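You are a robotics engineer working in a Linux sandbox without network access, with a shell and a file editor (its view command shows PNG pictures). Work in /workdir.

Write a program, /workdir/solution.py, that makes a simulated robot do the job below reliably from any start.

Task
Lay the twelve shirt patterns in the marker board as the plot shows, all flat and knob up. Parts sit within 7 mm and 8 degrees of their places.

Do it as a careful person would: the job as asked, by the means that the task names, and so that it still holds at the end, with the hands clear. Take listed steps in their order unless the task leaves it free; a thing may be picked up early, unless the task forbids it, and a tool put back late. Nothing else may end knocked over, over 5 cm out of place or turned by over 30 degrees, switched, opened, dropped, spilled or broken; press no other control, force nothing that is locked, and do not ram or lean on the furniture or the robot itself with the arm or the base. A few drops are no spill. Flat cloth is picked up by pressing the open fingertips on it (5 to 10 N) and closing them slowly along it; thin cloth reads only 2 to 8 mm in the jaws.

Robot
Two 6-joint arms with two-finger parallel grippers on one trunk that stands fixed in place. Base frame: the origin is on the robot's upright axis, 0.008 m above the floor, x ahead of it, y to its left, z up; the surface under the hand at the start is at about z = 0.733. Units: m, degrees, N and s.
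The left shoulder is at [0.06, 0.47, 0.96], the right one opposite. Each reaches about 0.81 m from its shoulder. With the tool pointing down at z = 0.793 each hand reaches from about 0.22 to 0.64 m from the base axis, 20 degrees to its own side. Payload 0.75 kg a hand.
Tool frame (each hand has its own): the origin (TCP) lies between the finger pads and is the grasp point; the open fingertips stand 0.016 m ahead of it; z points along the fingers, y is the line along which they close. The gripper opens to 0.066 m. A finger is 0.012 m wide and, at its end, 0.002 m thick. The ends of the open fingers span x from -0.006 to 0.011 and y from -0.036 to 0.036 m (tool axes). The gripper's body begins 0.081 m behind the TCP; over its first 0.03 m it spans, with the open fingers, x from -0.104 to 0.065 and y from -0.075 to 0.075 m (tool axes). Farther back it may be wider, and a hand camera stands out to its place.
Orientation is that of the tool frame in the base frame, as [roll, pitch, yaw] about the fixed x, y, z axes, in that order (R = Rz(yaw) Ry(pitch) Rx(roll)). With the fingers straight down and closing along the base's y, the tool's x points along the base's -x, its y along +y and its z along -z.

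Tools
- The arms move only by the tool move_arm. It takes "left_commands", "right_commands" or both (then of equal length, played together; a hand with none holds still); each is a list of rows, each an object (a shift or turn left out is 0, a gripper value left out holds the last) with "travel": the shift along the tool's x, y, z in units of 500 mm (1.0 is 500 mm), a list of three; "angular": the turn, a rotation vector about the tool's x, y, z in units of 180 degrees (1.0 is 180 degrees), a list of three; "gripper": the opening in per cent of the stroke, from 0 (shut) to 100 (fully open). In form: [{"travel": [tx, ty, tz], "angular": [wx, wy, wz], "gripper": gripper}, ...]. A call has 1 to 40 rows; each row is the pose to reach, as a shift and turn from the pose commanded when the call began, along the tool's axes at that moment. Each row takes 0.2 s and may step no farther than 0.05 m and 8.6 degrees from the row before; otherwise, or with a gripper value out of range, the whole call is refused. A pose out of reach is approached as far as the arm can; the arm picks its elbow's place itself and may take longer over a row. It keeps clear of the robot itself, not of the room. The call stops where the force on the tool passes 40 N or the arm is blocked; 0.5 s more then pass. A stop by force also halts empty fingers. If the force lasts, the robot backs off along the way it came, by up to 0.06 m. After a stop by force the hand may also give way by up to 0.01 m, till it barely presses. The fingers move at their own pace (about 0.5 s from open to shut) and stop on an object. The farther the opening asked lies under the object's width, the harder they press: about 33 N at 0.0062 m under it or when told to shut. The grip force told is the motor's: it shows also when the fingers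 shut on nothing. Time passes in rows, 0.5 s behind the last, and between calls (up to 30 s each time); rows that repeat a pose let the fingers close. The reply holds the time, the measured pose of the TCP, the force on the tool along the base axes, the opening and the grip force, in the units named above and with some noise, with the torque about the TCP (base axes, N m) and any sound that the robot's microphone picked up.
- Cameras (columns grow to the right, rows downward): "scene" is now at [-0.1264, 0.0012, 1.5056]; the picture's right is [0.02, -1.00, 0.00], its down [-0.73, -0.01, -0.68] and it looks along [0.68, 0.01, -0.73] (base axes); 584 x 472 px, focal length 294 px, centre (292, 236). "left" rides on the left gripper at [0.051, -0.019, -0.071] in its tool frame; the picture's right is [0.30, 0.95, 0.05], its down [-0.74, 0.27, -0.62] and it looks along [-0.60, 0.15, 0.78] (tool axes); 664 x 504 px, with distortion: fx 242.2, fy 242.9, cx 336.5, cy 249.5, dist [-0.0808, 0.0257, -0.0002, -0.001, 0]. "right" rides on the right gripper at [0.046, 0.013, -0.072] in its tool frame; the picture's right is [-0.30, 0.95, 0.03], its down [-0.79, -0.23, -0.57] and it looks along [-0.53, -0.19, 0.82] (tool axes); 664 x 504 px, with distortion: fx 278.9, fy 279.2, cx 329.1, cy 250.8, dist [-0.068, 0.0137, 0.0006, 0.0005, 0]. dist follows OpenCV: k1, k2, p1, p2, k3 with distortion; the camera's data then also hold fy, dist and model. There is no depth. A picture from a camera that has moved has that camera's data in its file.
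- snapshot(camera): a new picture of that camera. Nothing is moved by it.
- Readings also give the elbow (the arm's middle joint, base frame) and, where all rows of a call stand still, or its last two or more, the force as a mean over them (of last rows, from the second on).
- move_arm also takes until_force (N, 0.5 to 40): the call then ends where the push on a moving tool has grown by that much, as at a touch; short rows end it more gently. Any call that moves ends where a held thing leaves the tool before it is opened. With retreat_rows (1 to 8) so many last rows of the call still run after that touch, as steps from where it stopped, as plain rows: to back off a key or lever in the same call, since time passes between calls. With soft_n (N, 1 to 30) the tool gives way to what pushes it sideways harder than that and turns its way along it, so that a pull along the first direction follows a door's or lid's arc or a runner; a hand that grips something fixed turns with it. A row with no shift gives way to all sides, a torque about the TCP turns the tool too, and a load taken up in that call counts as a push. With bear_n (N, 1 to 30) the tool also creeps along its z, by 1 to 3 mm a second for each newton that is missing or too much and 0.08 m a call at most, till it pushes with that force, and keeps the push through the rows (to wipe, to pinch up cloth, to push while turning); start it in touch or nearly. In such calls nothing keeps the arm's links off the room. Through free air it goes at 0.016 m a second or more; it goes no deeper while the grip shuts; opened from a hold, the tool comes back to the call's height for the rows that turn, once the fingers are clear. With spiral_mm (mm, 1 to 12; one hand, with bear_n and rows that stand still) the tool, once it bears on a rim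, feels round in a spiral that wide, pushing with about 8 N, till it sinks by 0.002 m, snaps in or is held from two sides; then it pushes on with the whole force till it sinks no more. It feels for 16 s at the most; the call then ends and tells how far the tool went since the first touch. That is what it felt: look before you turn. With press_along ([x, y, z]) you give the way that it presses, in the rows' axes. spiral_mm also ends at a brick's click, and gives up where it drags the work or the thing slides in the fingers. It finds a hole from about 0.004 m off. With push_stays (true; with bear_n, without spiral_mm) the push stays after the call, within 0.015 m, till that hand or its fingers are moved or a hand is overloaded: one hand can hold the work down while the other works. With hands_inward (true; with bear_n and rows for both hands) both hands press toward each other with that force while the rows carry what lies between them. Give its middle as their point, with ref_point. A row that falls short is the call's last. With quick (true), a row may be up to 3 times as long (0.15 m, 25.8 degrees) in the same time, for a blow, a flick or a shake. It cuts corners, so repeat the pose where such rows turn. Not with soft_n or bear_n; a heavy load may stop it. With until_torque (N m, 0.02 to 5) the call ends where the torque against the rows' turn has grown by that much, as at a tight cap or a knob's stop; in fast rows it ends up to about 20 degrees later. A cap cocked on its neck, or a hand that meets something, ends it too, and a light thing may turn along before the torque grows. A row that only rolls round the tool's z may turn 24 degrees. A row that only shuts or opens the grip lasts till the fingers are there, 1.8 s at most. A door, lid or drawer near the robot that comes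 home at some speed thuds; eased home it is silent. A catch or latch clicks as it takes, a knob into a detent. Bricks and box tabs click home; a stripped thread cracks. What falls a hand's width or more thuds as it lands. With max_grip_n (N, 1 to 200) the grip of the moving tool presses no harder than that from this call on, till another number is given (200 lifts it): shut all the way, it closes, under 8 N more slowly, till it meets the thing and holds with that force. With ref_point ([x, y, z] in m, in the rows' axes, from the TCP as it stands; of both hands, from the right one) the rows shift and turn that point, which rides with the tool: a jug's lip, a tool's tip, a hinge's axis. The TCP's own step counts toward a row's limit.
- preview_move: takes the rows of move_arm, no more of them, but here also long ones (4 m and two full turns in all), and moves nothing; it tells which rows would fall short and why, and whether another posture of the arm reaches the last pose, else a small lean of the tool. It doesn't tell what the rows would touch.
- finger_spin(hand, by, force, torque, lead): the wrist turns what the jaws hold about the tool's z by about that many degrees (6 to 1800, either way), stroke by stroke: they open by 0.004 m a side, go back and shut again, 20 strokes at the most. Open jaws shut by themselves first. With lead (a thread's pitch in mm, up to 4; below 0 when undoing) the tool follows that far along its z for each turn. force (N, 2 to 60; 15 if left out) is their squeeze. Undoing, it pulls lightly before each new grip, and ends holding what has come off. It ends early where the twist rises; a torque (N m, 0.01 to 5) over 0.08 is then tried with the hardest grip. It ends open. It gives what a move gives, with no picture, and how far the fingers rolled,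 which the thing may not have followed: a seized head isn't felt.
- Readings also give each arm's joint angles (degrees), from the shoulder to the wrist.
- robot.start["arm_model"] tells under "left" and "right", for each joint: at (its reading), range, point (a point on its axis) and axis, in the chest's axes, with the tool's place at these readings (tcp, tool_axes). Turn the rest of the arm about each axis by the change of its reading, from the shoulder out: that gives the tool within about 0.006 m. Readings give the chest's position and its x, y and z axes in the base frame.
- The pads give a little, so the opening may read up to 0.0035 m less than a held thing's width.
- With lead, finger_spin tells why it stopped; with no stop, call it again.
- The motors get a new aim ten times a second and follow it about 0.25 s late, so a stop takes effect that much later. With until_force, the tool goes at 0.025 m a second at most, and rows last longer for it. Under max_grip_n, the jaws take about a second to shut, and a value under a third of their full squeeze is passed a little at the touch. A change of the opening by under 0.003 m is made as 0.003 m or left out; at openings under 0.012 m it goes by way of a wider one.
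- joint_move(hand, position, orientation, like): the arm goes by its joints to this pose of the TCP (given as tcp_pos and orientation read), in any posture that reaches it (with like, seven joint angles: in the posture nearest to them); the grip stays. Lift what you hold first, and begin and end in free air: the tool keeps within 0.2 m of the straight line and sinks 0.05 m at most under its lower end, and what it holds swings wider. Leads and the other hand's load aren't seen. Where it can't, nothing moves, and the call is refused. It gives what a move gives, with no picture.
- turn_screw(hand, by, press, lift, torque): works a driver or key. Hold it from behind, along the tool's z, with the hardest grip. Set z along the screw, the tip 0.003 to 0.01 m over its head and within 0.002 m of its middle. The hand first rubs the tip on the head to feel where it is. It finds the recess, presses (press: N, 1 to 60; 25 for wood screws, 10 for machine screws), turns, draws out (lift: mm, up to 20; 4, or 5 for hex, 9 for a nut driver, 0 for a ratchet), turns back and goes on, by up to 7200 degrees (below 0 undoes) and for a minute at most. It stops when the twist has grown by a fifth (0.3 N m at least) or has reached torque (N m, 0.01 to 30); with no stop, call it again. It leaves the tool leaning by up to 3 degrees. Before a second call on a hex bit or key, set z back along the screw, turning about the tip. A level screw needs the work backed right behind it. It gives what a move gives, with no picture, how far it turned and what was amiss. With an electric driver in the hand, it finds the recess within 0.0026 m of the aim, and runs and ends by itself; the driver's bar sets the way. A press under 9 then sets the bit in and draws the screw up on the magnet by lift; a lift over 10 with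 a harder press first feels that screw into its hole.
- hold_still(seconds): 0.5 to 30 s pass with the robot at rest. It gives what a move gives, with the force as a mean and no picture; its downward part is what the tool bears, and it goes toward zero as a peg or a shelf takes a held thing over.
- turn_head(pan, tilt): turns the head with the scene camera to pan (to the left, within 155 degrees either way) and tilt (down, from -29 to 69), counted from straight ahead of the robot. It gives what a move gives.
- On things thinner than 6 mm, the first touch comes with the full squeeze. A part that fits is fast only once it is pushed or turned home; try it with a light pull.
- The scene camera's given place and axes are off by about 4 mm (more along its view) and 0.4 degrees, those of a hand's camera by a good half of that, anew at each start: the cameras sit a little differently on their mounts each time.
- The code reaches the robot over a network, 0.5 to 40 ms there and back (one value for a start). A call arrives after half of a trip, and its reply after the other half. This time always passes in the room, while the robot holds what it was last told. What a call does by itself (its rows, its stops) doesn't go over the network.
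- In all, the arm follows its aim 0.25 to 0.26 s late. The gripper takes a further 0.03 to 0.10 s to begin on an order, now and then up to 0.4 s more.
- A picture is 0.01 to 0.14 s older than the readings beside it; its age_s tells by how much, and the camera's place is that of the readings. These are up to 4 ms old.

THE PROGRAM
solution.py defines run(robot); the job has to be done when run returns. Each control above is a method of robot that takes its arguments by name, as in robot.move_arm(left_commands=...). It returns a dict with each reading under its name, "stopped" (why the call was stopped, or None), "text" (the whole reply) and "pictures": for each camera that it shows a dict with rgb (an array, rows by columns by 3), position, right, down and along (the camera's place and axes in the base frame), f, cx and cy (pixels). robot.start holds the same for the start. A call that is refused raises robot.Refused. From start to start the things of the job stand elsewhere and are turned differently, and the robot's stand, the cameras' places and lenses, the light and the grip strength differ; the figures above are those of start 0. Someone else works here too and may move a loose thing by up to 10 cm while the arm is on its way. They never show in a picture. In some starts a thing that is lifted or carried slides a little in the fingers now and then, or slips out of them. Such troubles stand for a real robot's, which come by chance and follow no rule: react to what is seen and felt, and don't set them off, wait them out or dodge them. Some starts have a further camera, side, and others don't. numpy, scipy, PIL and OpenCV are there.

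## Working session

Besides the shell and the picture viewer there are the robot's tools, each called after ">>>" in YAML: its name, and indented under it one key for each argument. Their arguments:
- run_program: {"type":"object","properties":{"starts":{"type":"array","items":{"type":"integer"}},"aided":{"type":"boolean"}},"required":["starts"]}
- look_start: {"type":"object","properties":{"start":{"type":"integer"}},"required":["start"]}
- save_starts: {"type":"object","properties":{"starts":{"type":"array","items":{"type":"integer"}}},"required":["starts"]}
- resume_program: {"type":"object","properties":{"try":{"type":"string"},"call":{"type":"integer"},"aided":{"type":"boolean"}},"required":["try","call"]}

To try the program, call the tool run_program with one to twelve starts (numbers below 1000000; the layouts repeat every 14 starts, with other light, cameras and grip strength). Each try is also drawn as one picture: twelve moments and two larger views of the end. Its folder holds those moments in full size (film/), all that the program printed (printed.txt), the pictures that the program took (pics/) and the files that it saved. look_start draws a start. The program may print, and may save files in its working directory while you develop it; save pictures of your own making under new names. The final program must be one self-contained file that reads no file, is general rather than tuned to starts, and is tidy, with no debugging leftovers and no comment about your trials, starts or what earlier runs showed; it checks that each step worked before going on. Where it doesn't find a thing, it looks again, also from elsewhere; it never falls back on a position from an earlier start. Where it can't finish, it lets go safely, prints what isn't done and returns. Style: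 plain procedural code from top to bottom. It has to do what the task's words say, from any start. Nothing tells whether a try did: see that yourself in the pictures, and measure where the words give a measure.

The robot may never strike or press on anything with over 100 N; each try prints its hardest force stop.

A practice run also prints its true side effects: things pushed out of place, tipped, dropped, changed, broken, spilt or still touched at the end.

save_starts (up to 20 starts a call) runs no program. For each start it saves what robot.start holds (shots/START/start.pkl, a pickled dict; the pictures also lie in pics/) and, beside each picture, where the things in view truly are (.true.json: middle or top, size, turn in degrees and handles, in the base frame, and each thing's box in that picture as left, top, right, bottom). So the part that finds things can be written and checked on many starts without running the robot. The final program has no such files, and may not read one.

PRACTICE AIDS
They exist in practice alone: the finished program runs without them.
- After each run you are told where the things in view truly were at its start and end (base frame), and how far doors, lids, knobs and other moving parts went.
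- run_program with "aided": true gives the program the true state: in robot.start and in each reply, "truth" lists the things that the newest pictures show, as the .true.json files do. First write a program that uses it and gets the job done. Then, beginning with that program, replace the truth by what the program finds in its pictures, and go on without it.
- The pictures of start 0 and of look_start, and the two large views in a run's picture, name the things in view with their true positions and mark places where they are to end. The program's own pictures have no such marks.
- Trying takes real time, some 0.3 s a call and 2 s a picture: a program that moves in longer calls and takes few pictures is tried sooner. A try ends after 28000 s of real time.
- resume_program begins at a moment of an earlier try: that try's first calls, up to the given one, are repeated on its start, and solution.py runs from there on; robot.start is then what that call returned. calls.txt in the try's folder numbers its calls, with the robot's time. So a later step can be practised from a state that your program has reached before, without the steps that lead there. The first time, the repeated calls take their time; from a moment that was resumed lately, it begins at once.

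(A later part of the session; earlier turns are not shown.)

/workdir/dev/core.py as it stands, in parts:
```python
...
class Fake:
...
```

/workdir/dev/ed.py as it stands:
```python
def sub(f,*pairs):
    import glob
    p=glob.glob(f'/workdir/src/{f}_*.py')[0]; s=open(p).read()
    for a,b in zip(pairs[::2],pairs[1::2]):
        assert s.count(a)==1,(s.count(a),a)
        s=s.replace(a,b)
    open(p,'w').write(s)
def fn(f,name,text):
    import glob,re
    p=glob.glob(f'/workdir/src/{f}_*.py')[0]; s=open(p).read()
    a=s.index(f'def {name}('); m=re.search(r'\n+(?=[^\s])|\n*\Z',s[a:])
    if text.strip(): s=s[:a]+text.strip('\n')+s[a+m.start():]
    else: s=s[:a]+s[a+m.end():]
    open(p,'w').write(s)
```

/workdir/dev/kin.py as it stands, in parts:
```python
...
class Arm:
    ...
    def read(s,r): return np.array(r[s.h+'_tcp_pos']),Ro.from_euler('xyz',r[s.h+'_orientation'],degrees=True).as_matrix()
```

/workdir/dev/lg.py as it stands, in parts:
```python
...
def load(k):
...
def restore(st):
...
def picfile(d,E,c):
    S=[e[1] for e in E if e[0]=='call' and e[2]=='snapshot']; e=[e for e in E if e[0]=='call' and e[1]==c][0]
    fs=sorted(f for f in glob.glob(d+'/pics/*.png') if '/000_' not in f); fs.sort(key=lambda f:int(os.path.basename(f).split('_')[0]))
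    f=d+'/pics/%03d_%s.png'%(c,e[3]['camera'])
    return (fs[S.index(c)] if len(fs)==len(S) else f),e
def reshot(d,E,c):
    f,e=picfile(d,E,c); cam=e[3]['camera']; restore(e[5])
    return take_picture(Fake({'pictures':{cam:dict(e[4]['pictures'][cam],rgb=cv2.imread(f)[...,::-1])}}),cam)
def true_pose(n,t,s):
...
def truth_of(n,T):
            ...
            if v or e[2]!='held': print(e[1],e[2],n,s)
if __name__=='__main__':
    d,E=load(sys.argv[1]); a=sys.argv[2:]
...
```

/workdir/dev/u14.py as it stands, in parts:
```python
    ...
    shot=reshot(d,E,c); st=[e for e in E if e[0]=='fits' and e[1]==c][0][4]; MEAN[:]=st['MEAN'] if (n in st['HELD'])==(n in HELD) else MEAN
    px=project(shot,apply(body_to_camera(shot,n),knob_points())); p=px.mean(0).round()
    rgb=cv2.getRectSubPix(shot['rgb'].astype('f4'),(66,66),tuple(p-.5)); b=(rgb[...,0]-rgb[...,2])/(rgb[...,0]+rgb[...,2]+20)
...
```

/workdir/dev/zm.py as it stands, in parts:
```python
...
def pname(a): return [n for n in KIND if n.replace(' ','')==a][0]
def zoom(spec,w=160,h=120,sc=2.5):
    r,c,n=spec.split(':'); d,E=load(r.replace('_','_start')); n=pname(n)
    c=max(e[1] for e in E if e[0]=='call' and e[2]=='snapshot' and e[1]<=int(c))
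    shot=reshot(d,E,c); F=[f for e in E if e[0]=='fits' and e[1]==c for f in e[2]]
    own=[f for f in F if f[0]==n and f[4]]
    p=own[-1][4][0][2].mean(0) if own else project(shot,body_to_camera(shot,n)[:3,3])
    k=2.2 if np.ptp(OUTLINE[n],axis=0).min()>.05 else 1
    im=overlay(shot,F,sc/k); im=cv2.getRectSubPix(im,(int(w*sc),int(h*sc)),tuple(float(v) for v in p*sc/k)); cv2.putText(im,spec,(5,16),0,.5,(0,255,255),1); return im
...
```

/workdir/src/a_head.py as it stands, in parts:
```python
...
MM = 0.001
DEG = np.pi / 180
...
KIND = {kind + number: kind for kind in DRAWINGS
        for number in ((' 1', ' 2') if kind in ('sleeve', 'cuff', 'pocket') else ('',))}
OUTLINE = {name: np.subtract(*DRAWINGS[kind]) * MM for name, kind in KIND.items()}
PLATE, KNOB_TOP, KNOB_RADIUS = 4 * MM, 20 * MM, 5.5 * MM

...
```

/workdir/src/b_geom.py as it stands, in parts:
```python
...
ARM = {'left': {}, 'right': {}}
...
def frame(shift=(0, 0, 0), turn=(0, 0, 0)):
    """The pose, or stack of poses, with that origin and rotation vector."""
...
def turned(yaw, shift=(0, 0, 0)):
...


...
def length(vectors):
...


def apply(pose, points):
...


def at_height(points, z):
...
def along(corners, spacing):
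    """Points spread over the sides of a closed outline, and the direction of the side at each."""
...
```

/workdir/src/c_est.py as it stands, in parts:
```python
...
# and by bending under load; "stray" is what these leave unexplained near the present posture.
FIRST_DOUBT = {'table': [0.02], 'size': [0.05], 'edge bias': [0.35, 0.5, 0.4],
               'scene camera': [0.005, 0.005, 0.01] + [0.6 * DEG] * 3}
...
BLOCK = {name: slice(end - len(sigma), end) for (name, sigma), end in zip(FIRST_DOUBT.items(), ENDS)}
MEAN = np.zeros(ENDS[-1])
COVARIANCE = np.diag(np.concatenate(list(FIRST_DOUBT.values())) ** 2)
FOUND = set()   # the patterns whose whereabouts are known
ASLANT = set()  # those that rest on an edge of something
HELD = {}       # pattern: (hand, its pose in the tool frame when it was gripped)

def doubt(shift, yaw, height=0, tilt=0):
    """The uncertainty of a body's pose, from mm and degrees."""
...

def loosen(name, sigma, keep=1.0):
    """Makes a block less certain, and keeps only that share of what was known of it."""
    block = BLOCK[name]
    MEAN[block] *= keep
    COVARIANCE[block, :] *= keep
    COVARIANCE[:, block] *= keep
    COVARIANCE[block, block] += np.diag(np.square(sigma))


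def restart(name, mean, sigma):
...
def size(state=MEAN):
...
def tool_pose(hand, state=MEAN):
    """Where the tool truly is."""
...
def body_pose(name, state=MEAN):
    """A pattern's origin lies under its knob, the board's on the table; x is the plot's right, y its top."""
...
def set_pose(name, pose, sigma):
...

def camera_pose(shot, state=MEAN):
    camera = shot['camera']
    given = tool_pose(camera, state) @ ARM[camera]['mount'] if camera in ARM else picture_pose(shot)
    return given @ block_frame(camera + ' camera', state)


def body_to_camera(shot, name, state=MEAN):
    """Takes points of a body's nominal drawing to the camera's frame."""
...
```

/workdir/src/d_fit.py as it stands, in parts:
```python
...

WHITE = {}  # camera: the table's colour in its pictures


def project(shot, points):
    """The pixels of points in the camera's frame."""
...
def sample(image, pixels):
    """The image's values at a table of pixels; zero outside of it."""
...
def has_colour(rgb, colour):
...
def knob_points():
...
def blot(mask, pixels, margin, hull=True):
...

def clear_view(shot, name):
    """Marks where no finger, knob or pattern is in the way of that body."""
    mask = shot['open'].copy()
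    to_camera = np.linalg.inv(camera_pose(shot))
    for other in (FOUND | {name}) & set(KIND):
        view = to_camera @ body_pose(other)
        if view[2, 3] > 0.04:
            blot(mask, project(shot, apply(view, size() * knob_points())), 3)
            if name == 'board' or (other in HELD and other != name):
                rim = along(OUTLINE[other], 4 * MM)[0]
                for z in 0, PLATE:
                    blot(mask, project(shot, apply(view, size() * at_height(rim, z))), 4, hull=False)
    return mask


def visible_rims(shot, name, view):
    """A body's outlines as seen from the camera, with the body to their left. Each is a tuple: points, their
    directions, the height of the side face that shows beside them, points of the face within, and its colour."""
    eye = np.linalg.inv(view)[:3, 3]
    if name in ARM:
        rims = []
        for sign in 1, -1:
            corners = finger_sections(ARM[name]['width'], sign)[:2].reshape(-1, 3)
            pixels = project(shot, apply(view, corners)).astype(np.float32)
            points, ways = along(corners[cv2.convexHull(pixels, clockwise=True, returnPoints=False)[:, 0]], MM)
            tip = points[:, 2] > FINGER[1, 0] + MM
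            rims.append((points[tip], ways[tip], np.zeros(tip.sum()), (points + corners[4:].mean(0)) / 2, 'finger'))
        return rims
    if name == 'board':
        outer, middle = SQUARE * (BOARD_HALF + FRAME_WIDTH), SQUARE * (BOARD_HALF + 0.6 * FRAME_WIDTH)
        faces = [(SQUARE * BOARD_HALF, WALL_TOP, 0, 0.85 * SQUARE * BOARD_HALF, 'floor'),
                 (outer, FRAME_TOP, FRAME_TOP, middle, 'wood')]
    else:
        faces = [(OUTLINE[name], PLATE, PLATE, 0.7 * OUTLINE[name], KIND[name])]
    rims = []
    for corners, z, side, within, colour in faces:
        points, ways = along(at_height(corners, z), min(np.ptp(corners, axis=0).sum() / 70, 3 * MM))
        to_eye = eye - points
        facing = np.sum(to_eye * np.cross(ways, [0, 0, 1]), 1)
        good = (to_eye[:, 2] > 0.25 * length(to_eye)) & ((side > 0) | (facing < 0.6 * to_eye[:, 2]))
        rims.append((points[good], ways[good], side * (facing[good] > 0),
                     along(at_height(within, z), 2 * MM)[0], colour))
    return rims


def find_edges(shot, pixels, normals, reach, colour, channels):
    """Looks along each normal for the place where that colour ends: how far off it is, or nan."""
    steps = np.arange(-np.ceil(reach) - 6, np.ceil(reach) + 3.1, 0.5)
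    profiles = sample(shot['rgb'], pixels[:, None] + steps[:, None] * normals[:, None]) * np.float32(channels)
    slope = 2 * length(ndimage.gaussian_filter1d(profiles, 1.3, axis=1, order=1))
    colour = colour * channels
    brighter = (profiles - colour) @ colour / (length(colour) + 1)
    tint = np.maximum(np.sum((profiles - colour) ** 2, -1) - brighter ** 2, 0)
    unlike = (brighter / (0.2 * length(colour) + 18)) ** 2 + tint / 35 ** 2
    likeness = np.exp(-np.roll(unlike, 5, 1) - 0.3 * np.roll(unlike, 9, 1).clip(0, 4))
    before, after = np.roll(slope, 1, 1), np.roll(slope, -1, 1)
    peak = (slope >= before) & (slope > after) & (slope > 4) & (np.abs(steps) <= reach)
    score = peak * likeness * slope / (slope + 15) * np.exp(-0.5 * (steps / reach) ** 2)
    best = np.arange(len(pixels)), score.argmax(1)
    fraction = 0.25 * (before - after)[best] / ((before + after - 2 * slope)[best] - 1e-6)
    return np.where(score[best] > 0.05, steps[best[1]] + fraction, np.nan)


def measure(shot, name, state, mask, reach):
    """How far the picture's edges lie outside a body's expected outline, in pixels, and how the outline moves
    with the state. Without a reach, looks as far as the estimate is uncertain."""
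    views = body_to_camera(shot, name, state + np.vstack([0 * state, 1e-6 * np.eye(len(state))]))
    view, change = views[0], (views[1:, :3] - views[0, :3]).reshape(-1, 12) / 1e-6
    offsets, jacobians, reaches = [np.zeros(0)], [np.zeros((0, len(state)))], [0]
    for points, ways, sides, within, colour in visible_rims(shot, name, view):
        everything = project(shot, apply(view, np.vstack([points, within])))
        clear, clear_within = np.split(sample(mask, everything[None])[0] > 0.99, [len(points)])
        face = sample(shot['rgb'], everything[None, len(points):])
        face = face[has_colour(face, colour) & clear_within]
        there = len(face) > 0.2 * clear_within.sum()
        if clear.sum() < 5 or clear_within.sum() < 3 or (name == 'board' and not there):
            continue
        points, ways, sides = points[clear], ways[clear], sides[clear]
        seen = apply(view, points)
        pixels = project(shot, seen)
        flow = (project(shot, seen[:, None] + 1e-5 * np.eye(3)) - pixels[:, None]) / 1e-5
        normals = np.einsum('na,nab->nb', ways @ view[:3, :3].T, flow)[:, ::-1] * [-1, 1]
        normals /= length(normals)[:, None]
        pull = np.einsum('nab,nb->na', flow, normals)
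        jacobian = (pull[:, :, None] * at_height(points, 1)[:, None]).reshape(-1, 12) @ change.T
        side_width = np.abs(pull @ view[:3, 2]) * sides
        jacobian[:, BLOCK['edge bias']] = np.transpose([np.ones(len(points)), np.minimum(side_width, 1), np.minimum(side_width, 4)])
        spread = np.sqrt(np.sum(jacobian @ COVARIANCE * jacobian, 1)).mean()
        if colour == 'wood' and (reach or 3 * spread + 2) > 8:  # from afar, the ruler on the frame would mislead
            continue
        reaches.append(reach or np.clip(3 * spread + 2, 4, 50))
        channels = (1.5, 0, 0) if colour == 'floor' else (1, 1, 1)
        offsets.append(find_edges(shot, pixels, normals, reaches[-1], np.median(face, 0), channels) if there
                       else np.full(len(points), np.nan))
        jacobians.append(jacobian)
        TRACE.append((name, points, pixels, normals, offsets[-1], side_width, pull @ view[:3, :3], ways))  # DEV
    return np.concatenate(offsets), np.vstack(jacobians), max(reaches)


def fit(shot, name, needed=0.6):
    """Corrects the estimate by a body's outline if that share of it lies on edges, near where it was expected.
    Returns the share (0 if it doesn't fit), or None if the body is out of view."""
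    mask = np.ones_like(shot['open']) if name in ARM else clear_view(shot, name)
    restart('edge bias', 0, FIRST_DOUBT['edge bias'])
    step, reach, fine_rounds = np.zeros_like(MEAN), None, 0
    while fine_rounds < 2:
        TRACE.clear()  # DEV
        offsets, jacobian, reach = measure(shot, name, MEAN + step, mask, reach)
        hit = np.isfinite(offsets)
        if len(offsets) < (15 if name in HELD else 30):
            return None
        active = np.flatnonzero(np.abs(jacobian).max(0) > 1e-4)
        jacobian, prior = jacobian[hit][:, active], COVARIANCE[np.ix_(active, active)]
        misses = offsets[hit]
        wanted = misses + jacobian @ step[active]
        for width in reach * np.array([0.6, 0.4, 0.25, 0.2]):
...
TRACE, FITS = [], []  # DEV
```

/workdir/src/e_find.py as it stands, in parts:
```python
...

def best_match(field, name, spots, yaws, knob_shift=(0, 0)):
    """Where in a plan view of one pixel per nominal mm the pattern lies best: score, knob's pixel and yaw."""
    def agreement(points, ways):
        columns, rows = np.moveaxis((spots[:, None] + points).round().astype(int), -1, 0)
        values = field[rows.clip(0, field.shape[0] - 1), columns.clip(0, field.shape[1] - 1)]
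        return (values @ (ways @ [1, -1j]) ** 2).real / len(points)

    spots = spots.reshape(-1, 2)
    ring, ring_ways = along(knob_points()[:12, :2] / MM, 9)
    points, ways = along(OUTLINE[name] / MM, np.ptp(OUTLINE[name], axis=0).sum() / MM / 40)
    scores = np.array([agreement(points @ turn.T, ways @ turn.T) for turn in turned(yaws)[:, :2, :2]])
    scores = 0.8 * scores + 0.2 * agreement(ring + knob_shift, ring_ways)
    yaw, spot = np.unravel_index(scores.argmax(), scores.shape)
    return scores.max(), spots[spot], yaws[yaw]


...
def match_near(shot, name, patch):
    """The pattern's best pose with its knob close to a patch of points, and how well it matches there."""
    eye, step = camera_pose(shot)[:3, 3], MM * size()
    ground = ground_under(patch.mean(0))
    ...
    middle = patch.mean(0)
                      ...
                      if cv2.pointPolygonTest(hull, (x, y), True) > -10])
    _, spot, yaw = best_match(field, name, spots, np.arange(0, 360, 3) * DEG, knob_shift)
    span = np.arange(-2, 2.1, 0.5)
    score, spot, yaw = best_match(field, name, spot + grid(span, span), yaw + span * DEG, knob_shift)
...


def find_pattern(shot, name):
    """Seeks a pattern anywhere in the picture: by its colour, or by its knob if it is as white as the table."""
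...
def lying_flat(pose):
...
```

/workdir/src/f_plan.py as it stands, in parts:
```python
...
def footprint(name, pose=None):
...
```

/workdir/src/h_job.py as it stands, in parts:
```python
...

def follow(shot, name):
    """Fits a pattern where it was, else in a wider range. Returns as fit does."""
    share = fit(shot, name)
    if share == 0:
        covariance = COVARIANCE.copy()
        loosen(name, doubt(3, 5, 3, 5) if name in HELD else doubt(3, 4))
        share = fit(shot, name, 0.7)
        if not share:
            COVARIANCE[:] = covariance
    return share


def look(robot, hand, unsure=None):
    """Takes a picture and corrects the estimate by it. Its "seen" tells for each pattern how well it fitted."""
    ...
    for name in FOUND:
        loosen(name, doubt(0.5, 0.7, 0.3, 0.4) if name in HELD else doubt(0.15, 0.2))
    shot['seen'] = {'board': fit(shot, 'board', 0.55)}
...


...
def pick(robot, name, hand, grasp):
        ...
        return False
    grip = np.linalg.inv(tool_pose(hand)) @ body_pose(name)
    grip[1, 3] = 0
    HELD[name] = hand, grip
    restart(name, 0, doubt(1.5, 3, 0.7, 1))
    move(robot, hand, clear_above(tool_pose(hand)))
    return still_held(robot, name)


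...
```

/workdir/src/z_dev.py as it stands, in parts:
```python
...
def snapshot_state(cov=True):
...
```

View /workdir/dev/a.png

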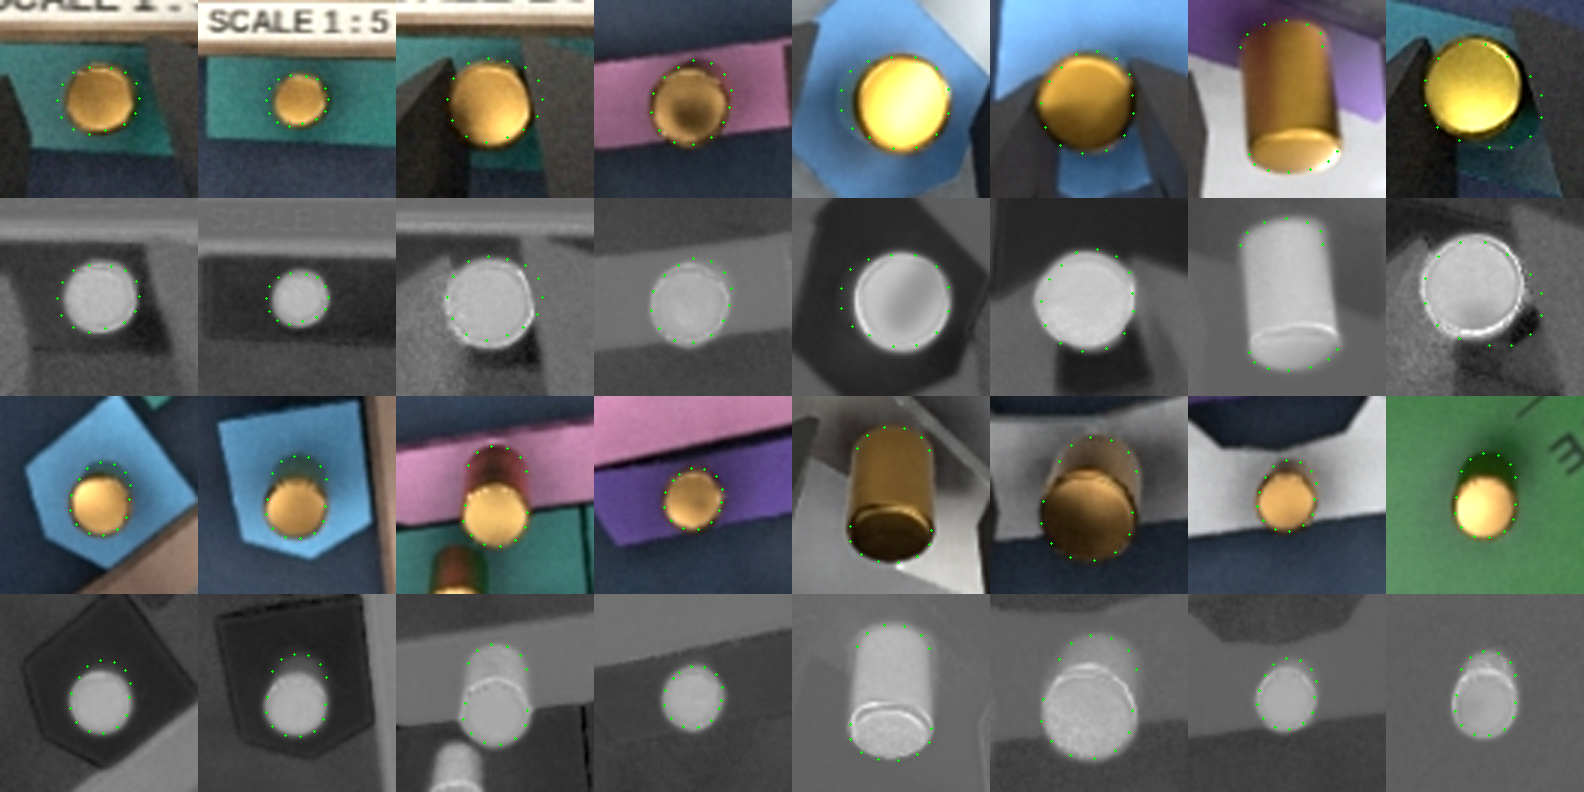

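```bash
cd /workdir/dev && cp -r ../src src_011 && python3 - <<'E'
from ed import *
fn('d','clear_view','''
def clear_views(shot, name):
    """Marks where no finger, knob or pattern is in the way: of that body's faces, and of its knob."""
    masks = np.stack([shot['open'], shot['open']])
    if name in ARM:
        return np.ones_like(masks)
    to_camera = np.linalg.inv(camera_pose(shot))
    for other in (FOUND | {name}) & set(KIND):
        view = to_camera @ body_pose(other)
        for mask in masks[:1 if other == name else 2] if view[2, 3] > 0.04 else ():
            blot(mask, project(shot, apply(view, size() * KNOB)), 3)
            if name == 'board' or (other in HELD and other != name):
                rim = along(OUTLINE[other], 4 * MM)[0]
                for z in 0, PLATE:
                    blot(mask, project(shot, apply(view, size() * at_height(rim, z))), 4, hull=False)
    return masks
''')
fn('d','knob_points','')
sub('d',"""WHITE = {}  # camera: the table's colour in its pictures
""","""WHITE = {}  # camera: the table's colour in its pictures
RING = KNOB_RADIUS * turned(np.arange(24) * 15 * DEG)[:, :2, 0]
KNOB = np.vstack([at_height(RING, PLATE), at_height(RING, KNOB_TOP)])
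""",
"""        faces = [(OUTLINE[name], PLATE, PLATE, 0.7 * OUTLINE[name], KIND[name])]
""","""        within = OUTLINE[name] * np.maximum(0.7, 1 - 16 * MM / np.ptp(OUTLINE[name], axis=0))
        faces = [(OUTLINE[name], PLATE, PLATE, within, KIND[name])]
        if name in SMALL and length(eye) < 0.19:
            faces.append((RING, KNOB_TOP - MM, 0, 0.6 * RING, 'brass'))
""",
"(facing < 0.6 * to_eye[:, 2])","(facing < steepest * to_eye[:, 2])",
"        good = (to_eye","        steepest = 0.15 if colour == 'brass' else 0.6\n        good = (to_eye",
"def find_edges(shot, pixels, normals, reach, colour, channels):",'''def telling(rgb, colour):
    """The channels in which the edges of that colour show best."""
    red, _, blue = np.split(rgb, 3, -1)
    if colour == 'brass':
        return 200 * np.clip((red - blue) / (red + blue + 20), -0.1, 0.5)
    return 1.5 * red if colour == 'floor' else rgb


def find_edges(shot, pixels, normals, reach, colour, face):''',
'''where that colour ends: how far off it is, or nan."""''','''where the colour that the face has there ends: how far off it is, or nan."""''',
"""    profiles = sample(shot['rgb'], pixels[:, None] + steps[:, None] * normals[:, None]) * np.float32(channels)
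""","""    profiles = telling(sample(shot['rgb'], pixels[:, None] + steps[:, None] * normals[:, None]), colour)
""",
"""    colour = colour * channels
    brighter = (profiles - colour) @ colour / (length(colour) + 1)
    tint = np.maximum(np.sum((profiles - colour) ** 2, -1) - brighter ** 2, 0)
    unlike = (brighter / (0.2 * length(colour) + 18)) ** 2 + tint / 35 ** 2
""","""    face = telling(face, colour)[:, None]
    brighter = np.sum((profiles - face) * face, -1) / (length(face) + 1)
    tint = np.maximum(np.sum((profiles - face) ** 2, -1) - brighter ** 2, 0)
    unlike = (brighter / (0.2 * length(face) + 18)) ** 2 + tint / 35 ** 2
""",
"def measure(shot, name, state, mask, reach):","def measure(shot, name, state, masks, reach):",
"""        clear, clear_within = np.split(sample(mask, everything[None])[0] > 0.99, [len(points)])
        face = sample(shot['rgb'], everything[None, len(points):])
        face = face[has_colour(face, colour) & clear_within]
        there = len(face) > 0.2 * clear_within.sum()
""","""        clear, clear_within = np.split(sample(masks[int(colour == 'brass')], everything[None])[0] > 0.99, [len(points)])
        spots = everything[None, len(points):]
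        spots = spots[has_colour(sample(shot['rgb'], spots), colour) & clear_within]
        there = len(spots) > 0.2 * clear_within.sum()
""",
"""        channels = (1.5, 0, 0) if colour == 'floor' else (1, 1, 1)
        offsets.append(find_edges(shot, pixels, normals, reaches[-1], np.median(face, 0), channels) if there
                       else np.full(len(points), np.nan))
""","""        offsets.append(find_edges(shot, pixels, normals, reaches[-1], colour, colour_near(shot, spots, pixels)) if there
                       else np.full(len(points), np.nan))
""",
"def telling(",'''def colour_near(shot, spots, pixels):
    """For each pixel, the picture's colour at the spots nearest to it. Shadows make it vary over a face."""
    weights = (100 + length(pixels[:, None] - spots) ** 2) ** -3.0
    return weights @ sample(shot['rgb'], spots[None])[0] / weights.sum(1, keepdims=True)


def telling(''',
"""    mask = np.ones_like(shot['open']) if name in ARM else clear_view(shot, name)
""","""    masks = clear_views(shot, name)
""","MEAN + step, mask, reach","MEAN + step, masks, reach")
sub('a',"PLATE, KNOB_TOP","SMALL = {name for name in KIND if np.ptp(OUTLINE[name][:, 1]) < 40 * MM}\nPLATE, KNOB_TOP")
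sub('e',"along(knob_points()[:12, :2] / MM, 9)","along(RING[::2] / MM, 9)",
"def best_match(field, name, spots, yaws, knob_shift=(0, 0)):","def best_match(field, name, spots, yaws, knob_shift=(0, 0), bonus=0):",
"0.2 * agreement(ring + knob_shift, ring_ways)","0.2 * agreement(ring + knob_shift, ring_ways) + bonus",
"""    _, spot, yaw = best_match(field, name, spots, np.arange(0, 360, 3) * DEG, knob_shift)
""","""    brass = sample(cv2.blur(np.float32(has_colour(rgb, 'brass')), (9, 9)), (spots + knob_shift)[None])[0]
    _, spot, yaw = best_match(field, name, spots, np.arange(0, 360, 3) * DEG, knob_shift, 0.2 * brass)
""")
sub('c',"def loosen(",'''def slack(shift, yaw, height, tilt):
    """The same for a held pattern: the pads keep its knob from moving or tilting toward them."""
    return doubt(shift, yaw, height, tilt) * [1, 0.3, 1, 0.3, 1, 1]


def loosen(''',
"(hand, its pose in the tool frame when it was gripped)","(hand, its knob's frame in the tool's when it was gripped, with y across the pads)",
"def camera_pose(",'''def note_grip(name, hand):
    seat = np.linalg.inv(tool_pose(hand)) @ body_pose(name)
    seat[1, 3] = 0
    yaw = np.arctan2(*seat[1, :2])
    seat = seat @ turned(-yaw) @ frame(turn=(np.arcsin(seat[1, 2]), 0, 0))
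    HELD[name] = hand, seat
    restart(name, [0, 0, 0, 0, 0, yaw], slack(1.5, 3, 0.7, 2))


def camera_pose(''')
sub('h',"doubt(3, 5, 3, 5) if name in HELD","slack(2, 6, 3, 6) if name in HELD","doubt(0.5, 0.7, 0.3, 0.4) if name in HELD","slack(0.5, 0.7, 0.3, 0.8) if name in HELD",
"""    grip = np.linalg.inv(tool_pose(hand)) @ body_pose(name)
    grip[1, 3] = 0
    HELD[name] = hand, grip
    restart(name, 0, doubt(1.5, 3, 0.7, 1))
""","""    note_grip(name, hand)
""")
E
cat > rp.py <<'E'
# replays a logged run's pictures through the present estimator
from lg import *
def replay(run,upto=1e9,v=0):
    d,E=load(run); S=[e for e in E if e[0]=='call' and e[2]=='snapshot']
    FT={}
    for e in E:
        if e[0]=='fits': FT.setdefault(e[1],[]).append(e)
    first=[e for e in S if e[5]['FOUND']][0]; restore(first[5]); rel=None; out=[]; old=[]; new=[]; tilts=[]; flats=[]
    for e in S:
        c=e[1]; cam=e[3]['camera']; st=e[5]
        if c<first[1] or cam=='scene' or c>upto: continue
        for n in set(st['HELD'])-set(HELD): note_grip(n,cam)
        for n in set(HELD)-set(st['HELD']):
            p=body_pose(n); del HELD[n]; p[:2,3]+=st['MEAN'][BLOCK[n]][:2]-lastold[n]; set_pose(n,lying_flat(p),doubt(1.5,2,2,5)); rel=[n,2]
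        for h in ARM: ARM[h]['width']=st['ARM'][h]['width']
        finds=[f[0] for x in FT.get(c,[]) for f in x[3]]
        fake=Fake({'pictures':{cam:dict(e[4]['pictures'][cam],rgb=cv2.imread(picfile(d,E,c)[0])[...,::-1])}})
        FITS.clear(); FOUND.difference_update(finds); shot=look(fake,cam)
        for n in finds: find_pattern(shot,n)
        o={}; w={}
        for f in [f for x in FT.get(c,[]) for f in x[2]]: o.setdefault(f[0],f[1])
        for f in FITS: w.setdefault(f[0],f[1])
        for n in set(o)&set(w):
            old.append(o[n]); new.append(w[n]); near=n!='board' and length(body_to_camera(shot,n)[:3,3])<.13
            if w[n]<.72 and (near or o[n]>w[n]+.1): out.append('%d:%s:%d>%d'%(c,n.replace(' ',''),o[n]*100,w[n]*100))
        for n in HELD:
            t=truth_of(n,e[4].get('truth'))
            if t: tilts.append((np.arccos(min(body_pose(n)[2,2],1))/DEG-t['tilt'],c,n))
        if rel:
            rel[1]-=1
            if not rel[1]:
                n=rel[0]; rel=None; fl=lying_flat(body_pose(n)); z=(footprint(n)[:,2]-fl[2,3])*1e3; flats.append('%s %.1f/%.1f'%(n[:4],z.min(),z.max())); set_pose(n,fl,doubt(1.5,2)); follow(shot,n)
        if c in FT:
            keep=snapshot_state(); restore(FT[c][-1][4]); lastold={n:body_pose(n)[:2,3] for n in KIND}; restore(keep)
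    old,new=np.array(old),np.array(new)
    print(run,'share %.3f>%.3f  <.7: %d>%d of %d'%(old.mean(),new.mean(),(old<.7).sum(),(new<.7).sum(),len(old)),*out)
    print('  tilt err rms %.2f'%np.sqrt(np.mean([t[0]**2 for t in tilts])),['%d:%s:%.1f'%(t[1],t[2][:4],t[0]) for t in tilts if abs(t[0])>2]); print('  ',', '.join(flats))
if __name__=='__main__':
    for r in sys.argv[1:]: replay(r)
E
(python3 rp.py 011_start1 011_start2 > o1.txt 2>&1 &  python3 rp.py 011_start3 011_start6 > o2.txt 2>&1; wait); cat o1.txt o2.txt
```

```text
011_start1 share 0.932>0.898  <.7: 52>65 of 936 58:cuff1:94>71 154:cuff2:100>70 156:cuff2:100>61 164:cuff2:100>56 169:cuff2:100>60 172:cuff2:100>68 227:cuff2:100>71 247:cuff1:88>65 262:cuff1:100>68 267:cuff1:100>63 273:cuff1:91>65 286:cuff2:100>68 303:cuff1:79>63 310:cuff2:100>70 312:cuff2:100>68 316:cuff2:96>69 332:cuff1:68>68 344:cuff2:98>68 352:cuff2:100>67 373:cuff1:89>38 401:cuff1:100>68 461:cuff1:100>62 461:sleeve2:91>16 461:sleeve1:91>17 461:pocket2:100>0 464:sleeve2:78>30 464:collarstand:97>12 474:sleeve1:99>70 496:cuff2:99>32 533:collar:98>62 548:collarstand:97>63 551:collarstand:96>61 551:cuff2:100>70 554:collarstand:97>60 573:collarstand:100>70 593:cuff2:100>69 610:sleeve1:42>25
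  tilt err rms 1.49 ['65:cuff:3.8', '84:cuff:2.8', '87:cuff:2.6', '120:cuff:2.2', '122:cuff:2.6', '127:cuff:3.5', '132:cuff:3.9', '211:pock:2.3', '214:pock:3.0', '218:pock:2.1', '220:pock:2.3', '245:cuff:2.3', '249:cuff:3.9', '282:cuff:2.1', '316:cuff:2.8', '321:cuff:2.5', '344:cuff:2.1', '352:cuff:2.3', '517:coll:3.1', '519:coll:3.8', '541:coll:2.3', '544:coll:2.1']
   cuff -1.0/1.0, cuff -0.6/0.9, cuff -1.0/0.4, pock 0.1/0.5, pock -0.5/-0.2, pock 0.2/0.4, cuff -0.8/1.7, cuff 2.9/3.4, cuff 1.0/2.3, cuff 2.6/3.3, cuff 0.9/2.6, coll -0.4/0.9, coll -0.3/1.7, coll -1.0/0.4, coll -0.5/1.2, yoke -0.5/1.2, slee -0.4/-0.1, righ -0.0/0.2, slee -0.6/-0.2, left -1.0/0.0, back 0.0/0.5
011_start2 share 0.933>0.902  <.7: 42>56 of 782 118:cuff1:87>69 124:cuff1:28>37 141:board:69>55 144:cuff1:100>70 184:cuff1:100>67 186:cuff1:100>63 188:cuff1:100>59 191:cuff1:100>55 194:cuff1:100>53 197:cuff1:100>65 257:cuff1:100>69 293:cuff2:95>70 358:collarstand:100>69 361:collarstand:46>59 364:collarstand:99>70 376:cuff1:100>62 376:cuff2:100>35 383:pocket2:100>66 389:pocket2:42>49 389:pocket1:59>54 394:pocket2:97>70 410:collar:94>69 415:collar:92>68 420:cuff1:100>71 427:cuff1:100>67 434:cuff1:100>70 434:cuff2:100>70 480:cuff1:100>67 488:cuff2:100>70 496:cuff2:100>64 499:cuff1:100>69 549:collar:94>63 558:collar:93>71 562:collar:96>64 570:board:74>47 572:board:78>59 574:pocket2:100>68 584:sleeve2:73>70 587:sleeve2:68>68 589:sleeve2:68>68 593:sleeve2:71>68 602:sleeve2:74>71 658:back:67>71
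  tilt err rms 1.19 ['101:cuff:2.4', '121:cuff:2.0', '182:pock:2.2', '296:cuff:2.5', '496:yoke:2.2', '584:slee:2.1', '587:slee:2.2', '589:slee:2.1', '593:slee:2.2', '602:slee:2.7']
   cuff -1.1/0.3, cuff -0.0/1.5, pock 0.4/1.7, pock 0.4/1.1, pock -0.4/-0.1, pock 0.1/0.3, cuff -0.9/1.7, cuff -0.4/1.0, coll -0.4/1.3, coll -0.0/-0.0, coll 0.4/1.2, yoke -0.1/1.0, yoke -0.7/1.1, slee -0.5/0.1, righ -0.5/0.1, slee -0.5/-0.2, left 0.0/0.2, back 0.1/0.6
011_start3 share 0.948>0.910  <.7: 29>57 of 1073 36:board:90>70 105:board:71>46 111:board:72>45 118:board:85>61 133:pocket1:55>64 218:yoke:72>60 221:pocket2:58>70 223:pocket2:71>61 223:board:84>55 225:board:83>56 227:board:82>53 230:board:85>54 239:board:83>52 242:board:84>42 244:pocket1:100>64 255:cuff2:99>69 258:cuff2:99>71 258:pocket1:51>32 320:collarstand:94>66 325:collarstand:84>66 348:cuff2:98>71 366:collar:95>69 369:collar:51>62 388:pocket1:100>49 391:collarstand:94>68 391:pocket2:96>61 391:pocket1:100>60 394:pocket2:79>43 397:pocket2:100>68 397:pocket1:100>68 399:pocket1:100>68 406:cuff1:100>71 409:pocket2:100>70 418:pocket2:98>66 457:pocket2:100>68 487:yoke:99>70 490:yoke:99>64 493:pocket2:100>71 493:yoke:100>62 499:pocket2:100>71 499:yoke:100>70 545:board:81>71 550:board:80>63 550:cuff1:88>71 553:cuff1:92>71 580:yoke:100>63 693:collar:92>67 696:pocket2:100>70 708:collar:90>71 709:cuff2:96>70 709:collar:92>71
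  tilt err rms 1.11 ['97:cuff:2.2', '101:cuff:2.2', '105:cuff:2.2', '111:cuff:2.8', '118:cuff:2.6', '221:pock:3.2', '230:pock:-2.6', '290:cuff:2.5', '356:coll:2.5', '465:yoke:2.0']
   cuff -0.2/2.1, pock -0.1/0.4, pock 0.1/0.6, pock -0.1/0.3, cuff -0.0/1.5, coll 1.7/5.2, coll -0.3/0.9, coll -0.6/0.4, yoke -0.8/0.3, slee -0.1/0.4, righ -0.6/0.0, righ 0.1/0.2, slee 0.1/0.2, left -0.8/0.1, left -0.2/0.1, back 0.1/0.2, pock 0.1/0.4
011_start6 share 0.930>0.914  <.7: 54>51 of 1161 80:board:68>54 92:pocket2:85>71 169:pocket1:89>68 174:pocket1:95>70 196:pocket1:46>24 212:pocket1:88>67 306:cuff2:67>71 398:collar:93>70 513:yoke:100>71 515:yoke:98>70 524:pocket2:100>70 533:cuff1:97>66 564:cuff2:88>68 566:pocket1:77>64 604:pocket1:76>55 778:cuff2:95>51
  tilt err rms 1.41 ['172:pock:2.2', '199:pock:3.3', '202:pock:4.4', '206:pock:3.9', '212:pock:2.9', '220:pock:3.2', '283:cuff:2.1', '406:coll:2.3', '408:coll:2.4', '410:coll:2.1', '462:yoke:2.3', '464:yoke:2.0', '473:yoke:2.2', '486:yoke:2.8', '493:yoke:2.5']
   cuff -0.2/1.6, pock -0.9/-0.6, pock -0.6/-0.1, pock -0.3/0.2, pock 0.0/0.5, cuff -0.0/1.2, cuff -0.3/1.1, cuff -1.7/-0.8, coll -0.6/1.3, coll -0.2/2.2, coll -1.4/0.9, yoke -1.4/-0.6, yoke -0.5/0.8, slee -0.3/0.1, righ 0.0/0.0, slee -0.1/-0.0, left -0.1/-0.0, back -0.0/0.3
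```

```bash
cd /workdir/dev && python3 - <<'E'
s=open('zm.py').read()
s=s.replace("    own=[f","    if os.environ.get('NEW'): FITS.clear(); loosen(n,doubt(.5,.5)); fit(shot,n); F=list(FITS); print(spec,F[-1][5],F[-1][4][-1][4][:24])\n    own=[f")
s=s.replace("w=160,h=120,sc=2.5","w=100,h=75,sc=4")
open('zm.py','w').write(s)
E
NEW=1 python3 zm.py 011_1:156:cuff2 011_1:262:cuff1 011_2:191:cuff1 011_2:358:collarstand 011_2:361:collarstand 011_3:133:pocket1 011_3:369:collar 011_3:493:yoke 011_3:244:pocket1 011_2:410:collar 011_2:587:sleeve2 011_2:658:back
```

```text
011_1:156:cuff2 [-0.  0.  0.] [ 1.54  1.57  1.64  1.73  1.85  1.99  2.07  1.99  2.01  2.07  1.97  1.97  1.97  2.05  2.1   2.31  2.35  2.35  2.36  2.28  2.02  2.02  1.95  1.83]
011_1:262:cuff1 [ 0.38  0.    0.  ] [-0.29 -0.26 -0.28 -0.32 -0.35 -0.32 -0.16 -0.15 -0.15 -0.13 -0.1  -0.08 -0.06  0.06  0.08  0.11  0.16  0.16  0.16  0.1   0.19  0.37  0.43  0.48]
011_2:191:cuff1 [-0.12  0.    0.  ] [ 1.48  1.53  1.64  1.76  1.74  1.72  1.84  1.82  1.86  1.77  1.76  1.86  1.83  1.73  1.75  1.71  1.73  1.73  1.74  1.67  1.6   1.62  1.66  1.6 ]
011_2:358:collarstand [ 1.07  0.32  0.21] [ 1.5   1.63  1.75  1.79  1.69  1.59  1.56  1.54  1.64  1.66  0.63  0.11 -0.01 -0.16 -0.65  1.83  1.83  1.86  1.99 -1.05 -0.85 -0.83 -0.89 -1.16]
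011_2:361:collarstand [ 0.77  0.28  0.18] [ 1.88  2.09  2.16  1.98  1.86  2.17  2.02  2.01  1.86  2.03  3.01  2.95  2.83  2.66  2.5   2.35  2.27  2.37  2.3   2.16  2.16  2.05  1.93  1.8 ]
011_3:133:pocket1 [ 0.6   0.05  0.03] [ 0.69  0.87  0.93  0.96  0.91  0.93  1.01  1.    0.95  0.94  1.01  1.08  1.13  1.19  1.21  1.35  1.47  1.54  1.56  1.57  1.68  1.84  1.91  1.89]
011_3:369:collar [ 0.88  0.    0.  ] [ 0.09  0.12  0.13  0.15  0.16  0.17  0.31  0.32  0.31  0.26  0.24  0.32  0.3   0.23  0.18  0.17  0.19  0.18  0.19  0.16  0.19  0.31  0.41  0.42]
011_3:493:yoke [ 0.17  0.04  0.06] [ 1.31  1.5   1.51  1.53  1.52  1.61  1.73  1.71  1.71  1.7   2.5   2.87  2.89  2.89  2.94  3.    3.12  3.22  2.96  2.84  2.84  2.97  3.07  3.18]
011_3:244:pocket1 [ 0.3  -0.02  0.05] [-0.85 -0.69 -0.53 -0.46 -0.51 -0.49 -0.31 -0.18 -0.15 -0.11 -0.04 -0.03  0.    0.19  0.51  2.59  2.57  2.48  2.43  2.32  2.16  2.13  2.06  1.94]
011_2:410:collar [ 0.53 -0.06 -0.04] [ 2.03  2.06  2.05  2.13  2.13  2.1   2.23  2.5   2.72  2.9   2.79  2.46  2.12  2.17  2.05  2.18  2.32  2.3   2.21  2.21  1.69  1.8   2.    1.98]
011_2:587:sleeve2 [-0.13  0.    0.  ] [-2.1  -1.18 -2.13 -1.26 -0.81 -0.78 -0.21 -0.23  0.61  0.48  0.38  0.54  0.52  0.47  0.16  0.02 -0.01  0.01  0.13 -0.08  0.16 -0.06 -0.01  0.12]
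011_2:658:back [-0.61  0.    0.  ] [  nan   nan   nan   nan   nan   nan   nan   nan  2.47 -0.32 -0.46 -0.48   nan   nan   nan   nan   nan  1.5   1.48  1.12  0.68  0.74  0.55  0.33]
```

View /workdir/dev/a.png

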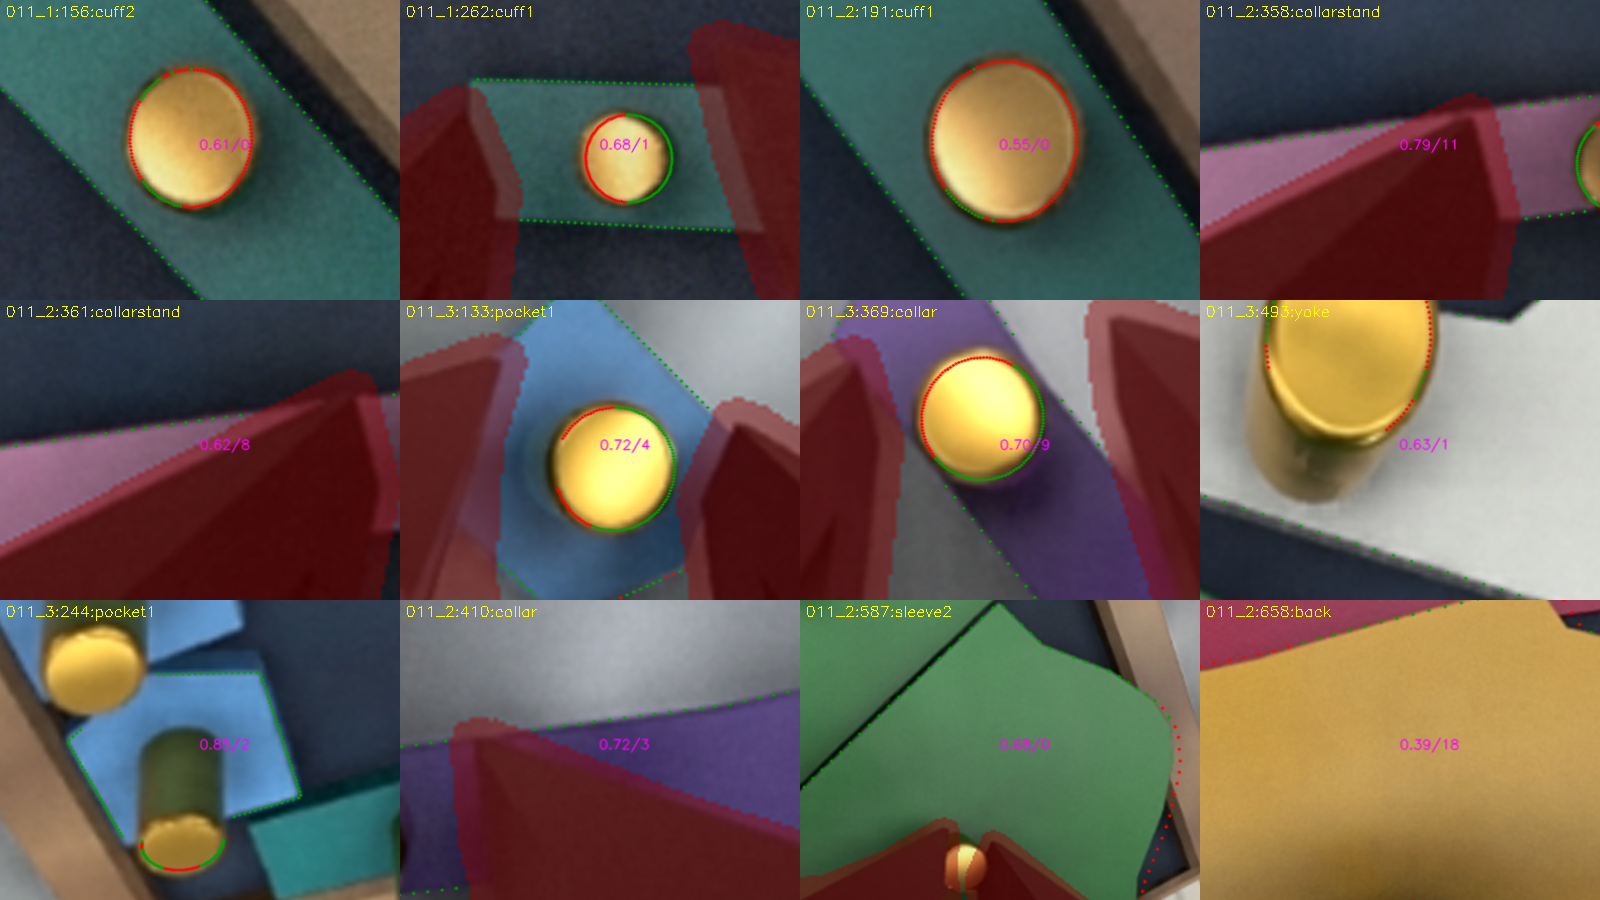

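```bash
cd /workdir/dev && python3 - <<'E'
from ed import *
sub('c',"'edge bias': [0.35, 0.5, 0.4]","'edge bias': [0.35, 0.5, 0.4, 1]")
sub('d',"""np.transpose([np.ones(len(points)), np.minimum(side_width, 1), np.minimum(side_width, 4)])""",
"""np.minimum(side_width[:, None], [0, 1, 4, 0]) + [1, 0, 0, colour == 'brass']""",
"min(np.ptp(corners, axis=0).sum() / 70, 3 * MM))","np.clip(np.ptp(corners, axis=0).sum() / 70, MM, 3 * MM))",
"np.arange(24) * 15 * DEG","np.arange(18) * 20 * DEG",
"""            faces.append((RING, KNOB_TOP - MM,""","""            faces.append((RING, KNOB_TOP - 0.5 * MM,""",
"-0.1, 0.5)","0, 0.6)")
sub('e',"RING[::2] / MM","RING / MM")
fn('h','follow','''
def follow(shot, name):
    """Fits a pattern where it was, or in a wider range if it fits better there. Returns as fit does."""
    share = fit(shot, name)
    if share is None or share > 0.9:
        return share
    covariance = COVARIANCE.copy()
    loosen(name, slack(3, 6, 3, 6) if name in HELD else doubt(3, 4))
    better = fit(shot, name, max(0.7, share + 0.07))
    if not better:
        COVARIANCE[:] = covariance
    return better or share
''')
E
cat > u15.py <<'E'
# true movement of held pieces in the tool's frame (by readings)
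from lg import *
for r in sys.argv[1:]:
    d,E=load(r); last=None
    for e in E:
        if e[0]=='check' and e[2] in('held','pregrip'):
            restore(e[4]); n=e[3]; t=truth_of(n,e[5])
            if e[2]=='pregrip' or not t: last=None; continue
            h=HELD[n][0]; q=np.linalg.inv(tool_pose(h))@true_pose(n,t,size()); m=MEAN[BLOCK[n]].copy()
            if last is not None and (np.abs(m-last)[:3].max()>1.2e-3 or np.abs(m-last)[3:].max()>2*DEG or t['tilt']>2): print(r,e[1],n,(m-last)[:3]*1e3,(m-last)[3:]/DEG,t['tilt'],ARM[h]['width'])
            last=m
E
python3 lg.py 011_start2 575 607 1 | grep -E "held|grip" ; python3 lg.py 011_start2 645 670 1 | grep -E "held|grip"; python3 u15.py 011_start1 011_start2 011_start6
(python3 rp.py 011_start1 011_start2 > o1.txt 2>&1 &  python3 rp.py 011_start3 011_start6 > o2.txt 2>&1; wait); cat o1.txt o2.txt
```

```text
Traceback (most recent call last):
  File "/workdir/dev/rp.py", line 39, in <module>
    for r in sys.argv[1:]: replay(r)
                           ~~~~~~^^^
  File "/workdir/dev/rp.py", line 8, in replay
    first=[e for e in S if e[5]['FOUND']][0]; restore(first[5]); rel=None; out=[]; old=[]; new=[]; tilts=[]; flats=[]
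                                              ~~~~~~~^^^^^^^^^^
  File "/workdir/dev/lg.py", line 7, in restore
    MEAN[:]=st['MEAN']
    ~~~~^^^
ValueError: could not broadcast input array from shape (149,) into shape (150,)
Traceback (most recent call last):
  File "/workdir/dev/rp.py", line 39, in <module>
    for r in sys.argv[1:]: replay(r)
                           ~~~~~~^^^
  File "/workdir/dev/rp.py", line 8, in replay
    first=[e for e in S if e[5]['FOUND']][0]; restore(first[5]); rel=None; out=[]; old=[]; new=[]; tilts=[]; flats=[]
                                              ~~~~~~~^^^^^^^^^^
  File "/workdir/dev/lg.py", line 7, in restore
    MEAN[:]=st['MEAN']
    ~~~~^^^
ValueError: could not broadcast input array from shape (149,) into shape (150,)Traceback (most recent call last):
  File "/workdir/dev/lg.py", line 47, in <module>
    else: listing(E,*map(int,a))
          ~~~~~~~^^^^^^^^^^^^^^^
  File "/workdir/dev/lg.py", line 39, in listing
    restore(e[4]); n=e[3]; t=truth_of(n,e[5]); p=body_pose(n); s=''
    ~~~~~~~^^^^^^
  File "/workdir/dev/lg.py", line 7, in restore
    MEAN[:]=st['MEAN']
    ~~~~^^^
ValueError: could not broadcast input array from shape (149,) into shape (150,)
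Traceback (most recent call last):
  File "/workdir/dev/lg.py", line 47, in <module>
    else: listing(E,*map(int,a))
          ~~~~~~~^^^^^^^^^^^^^^^
  File "/workdir/dev/lg.py", line 39, in listing
    restore(e[4]); n=e[3]; t=truth_of(n,e[5]); p=body_pose(n); s=''
    ~~~~~~~^^^^^^
  File "/workdir/dev/lg.py", line 7, in restore
    MEAN[:]=st['MEAN']
    ~~~~^^^
ValueError: could not broadcast input array from shape (149,) into shape (150,)
Traceback (most recent call last):
  File "/workdir/dev/u15.py", line 7, in <module>
    restore(e[4]); n=e[3]; t=truth_of(n,e[5])
    ~~~~~~~^^^^^^
  File "/workdir/dev/lg.py", line 7, in restore
    MEAN[:]=st['MEAN']
    ~~~~^^^
ValueError: could not broadcast input array from shape (149,) into shape (150,)
```

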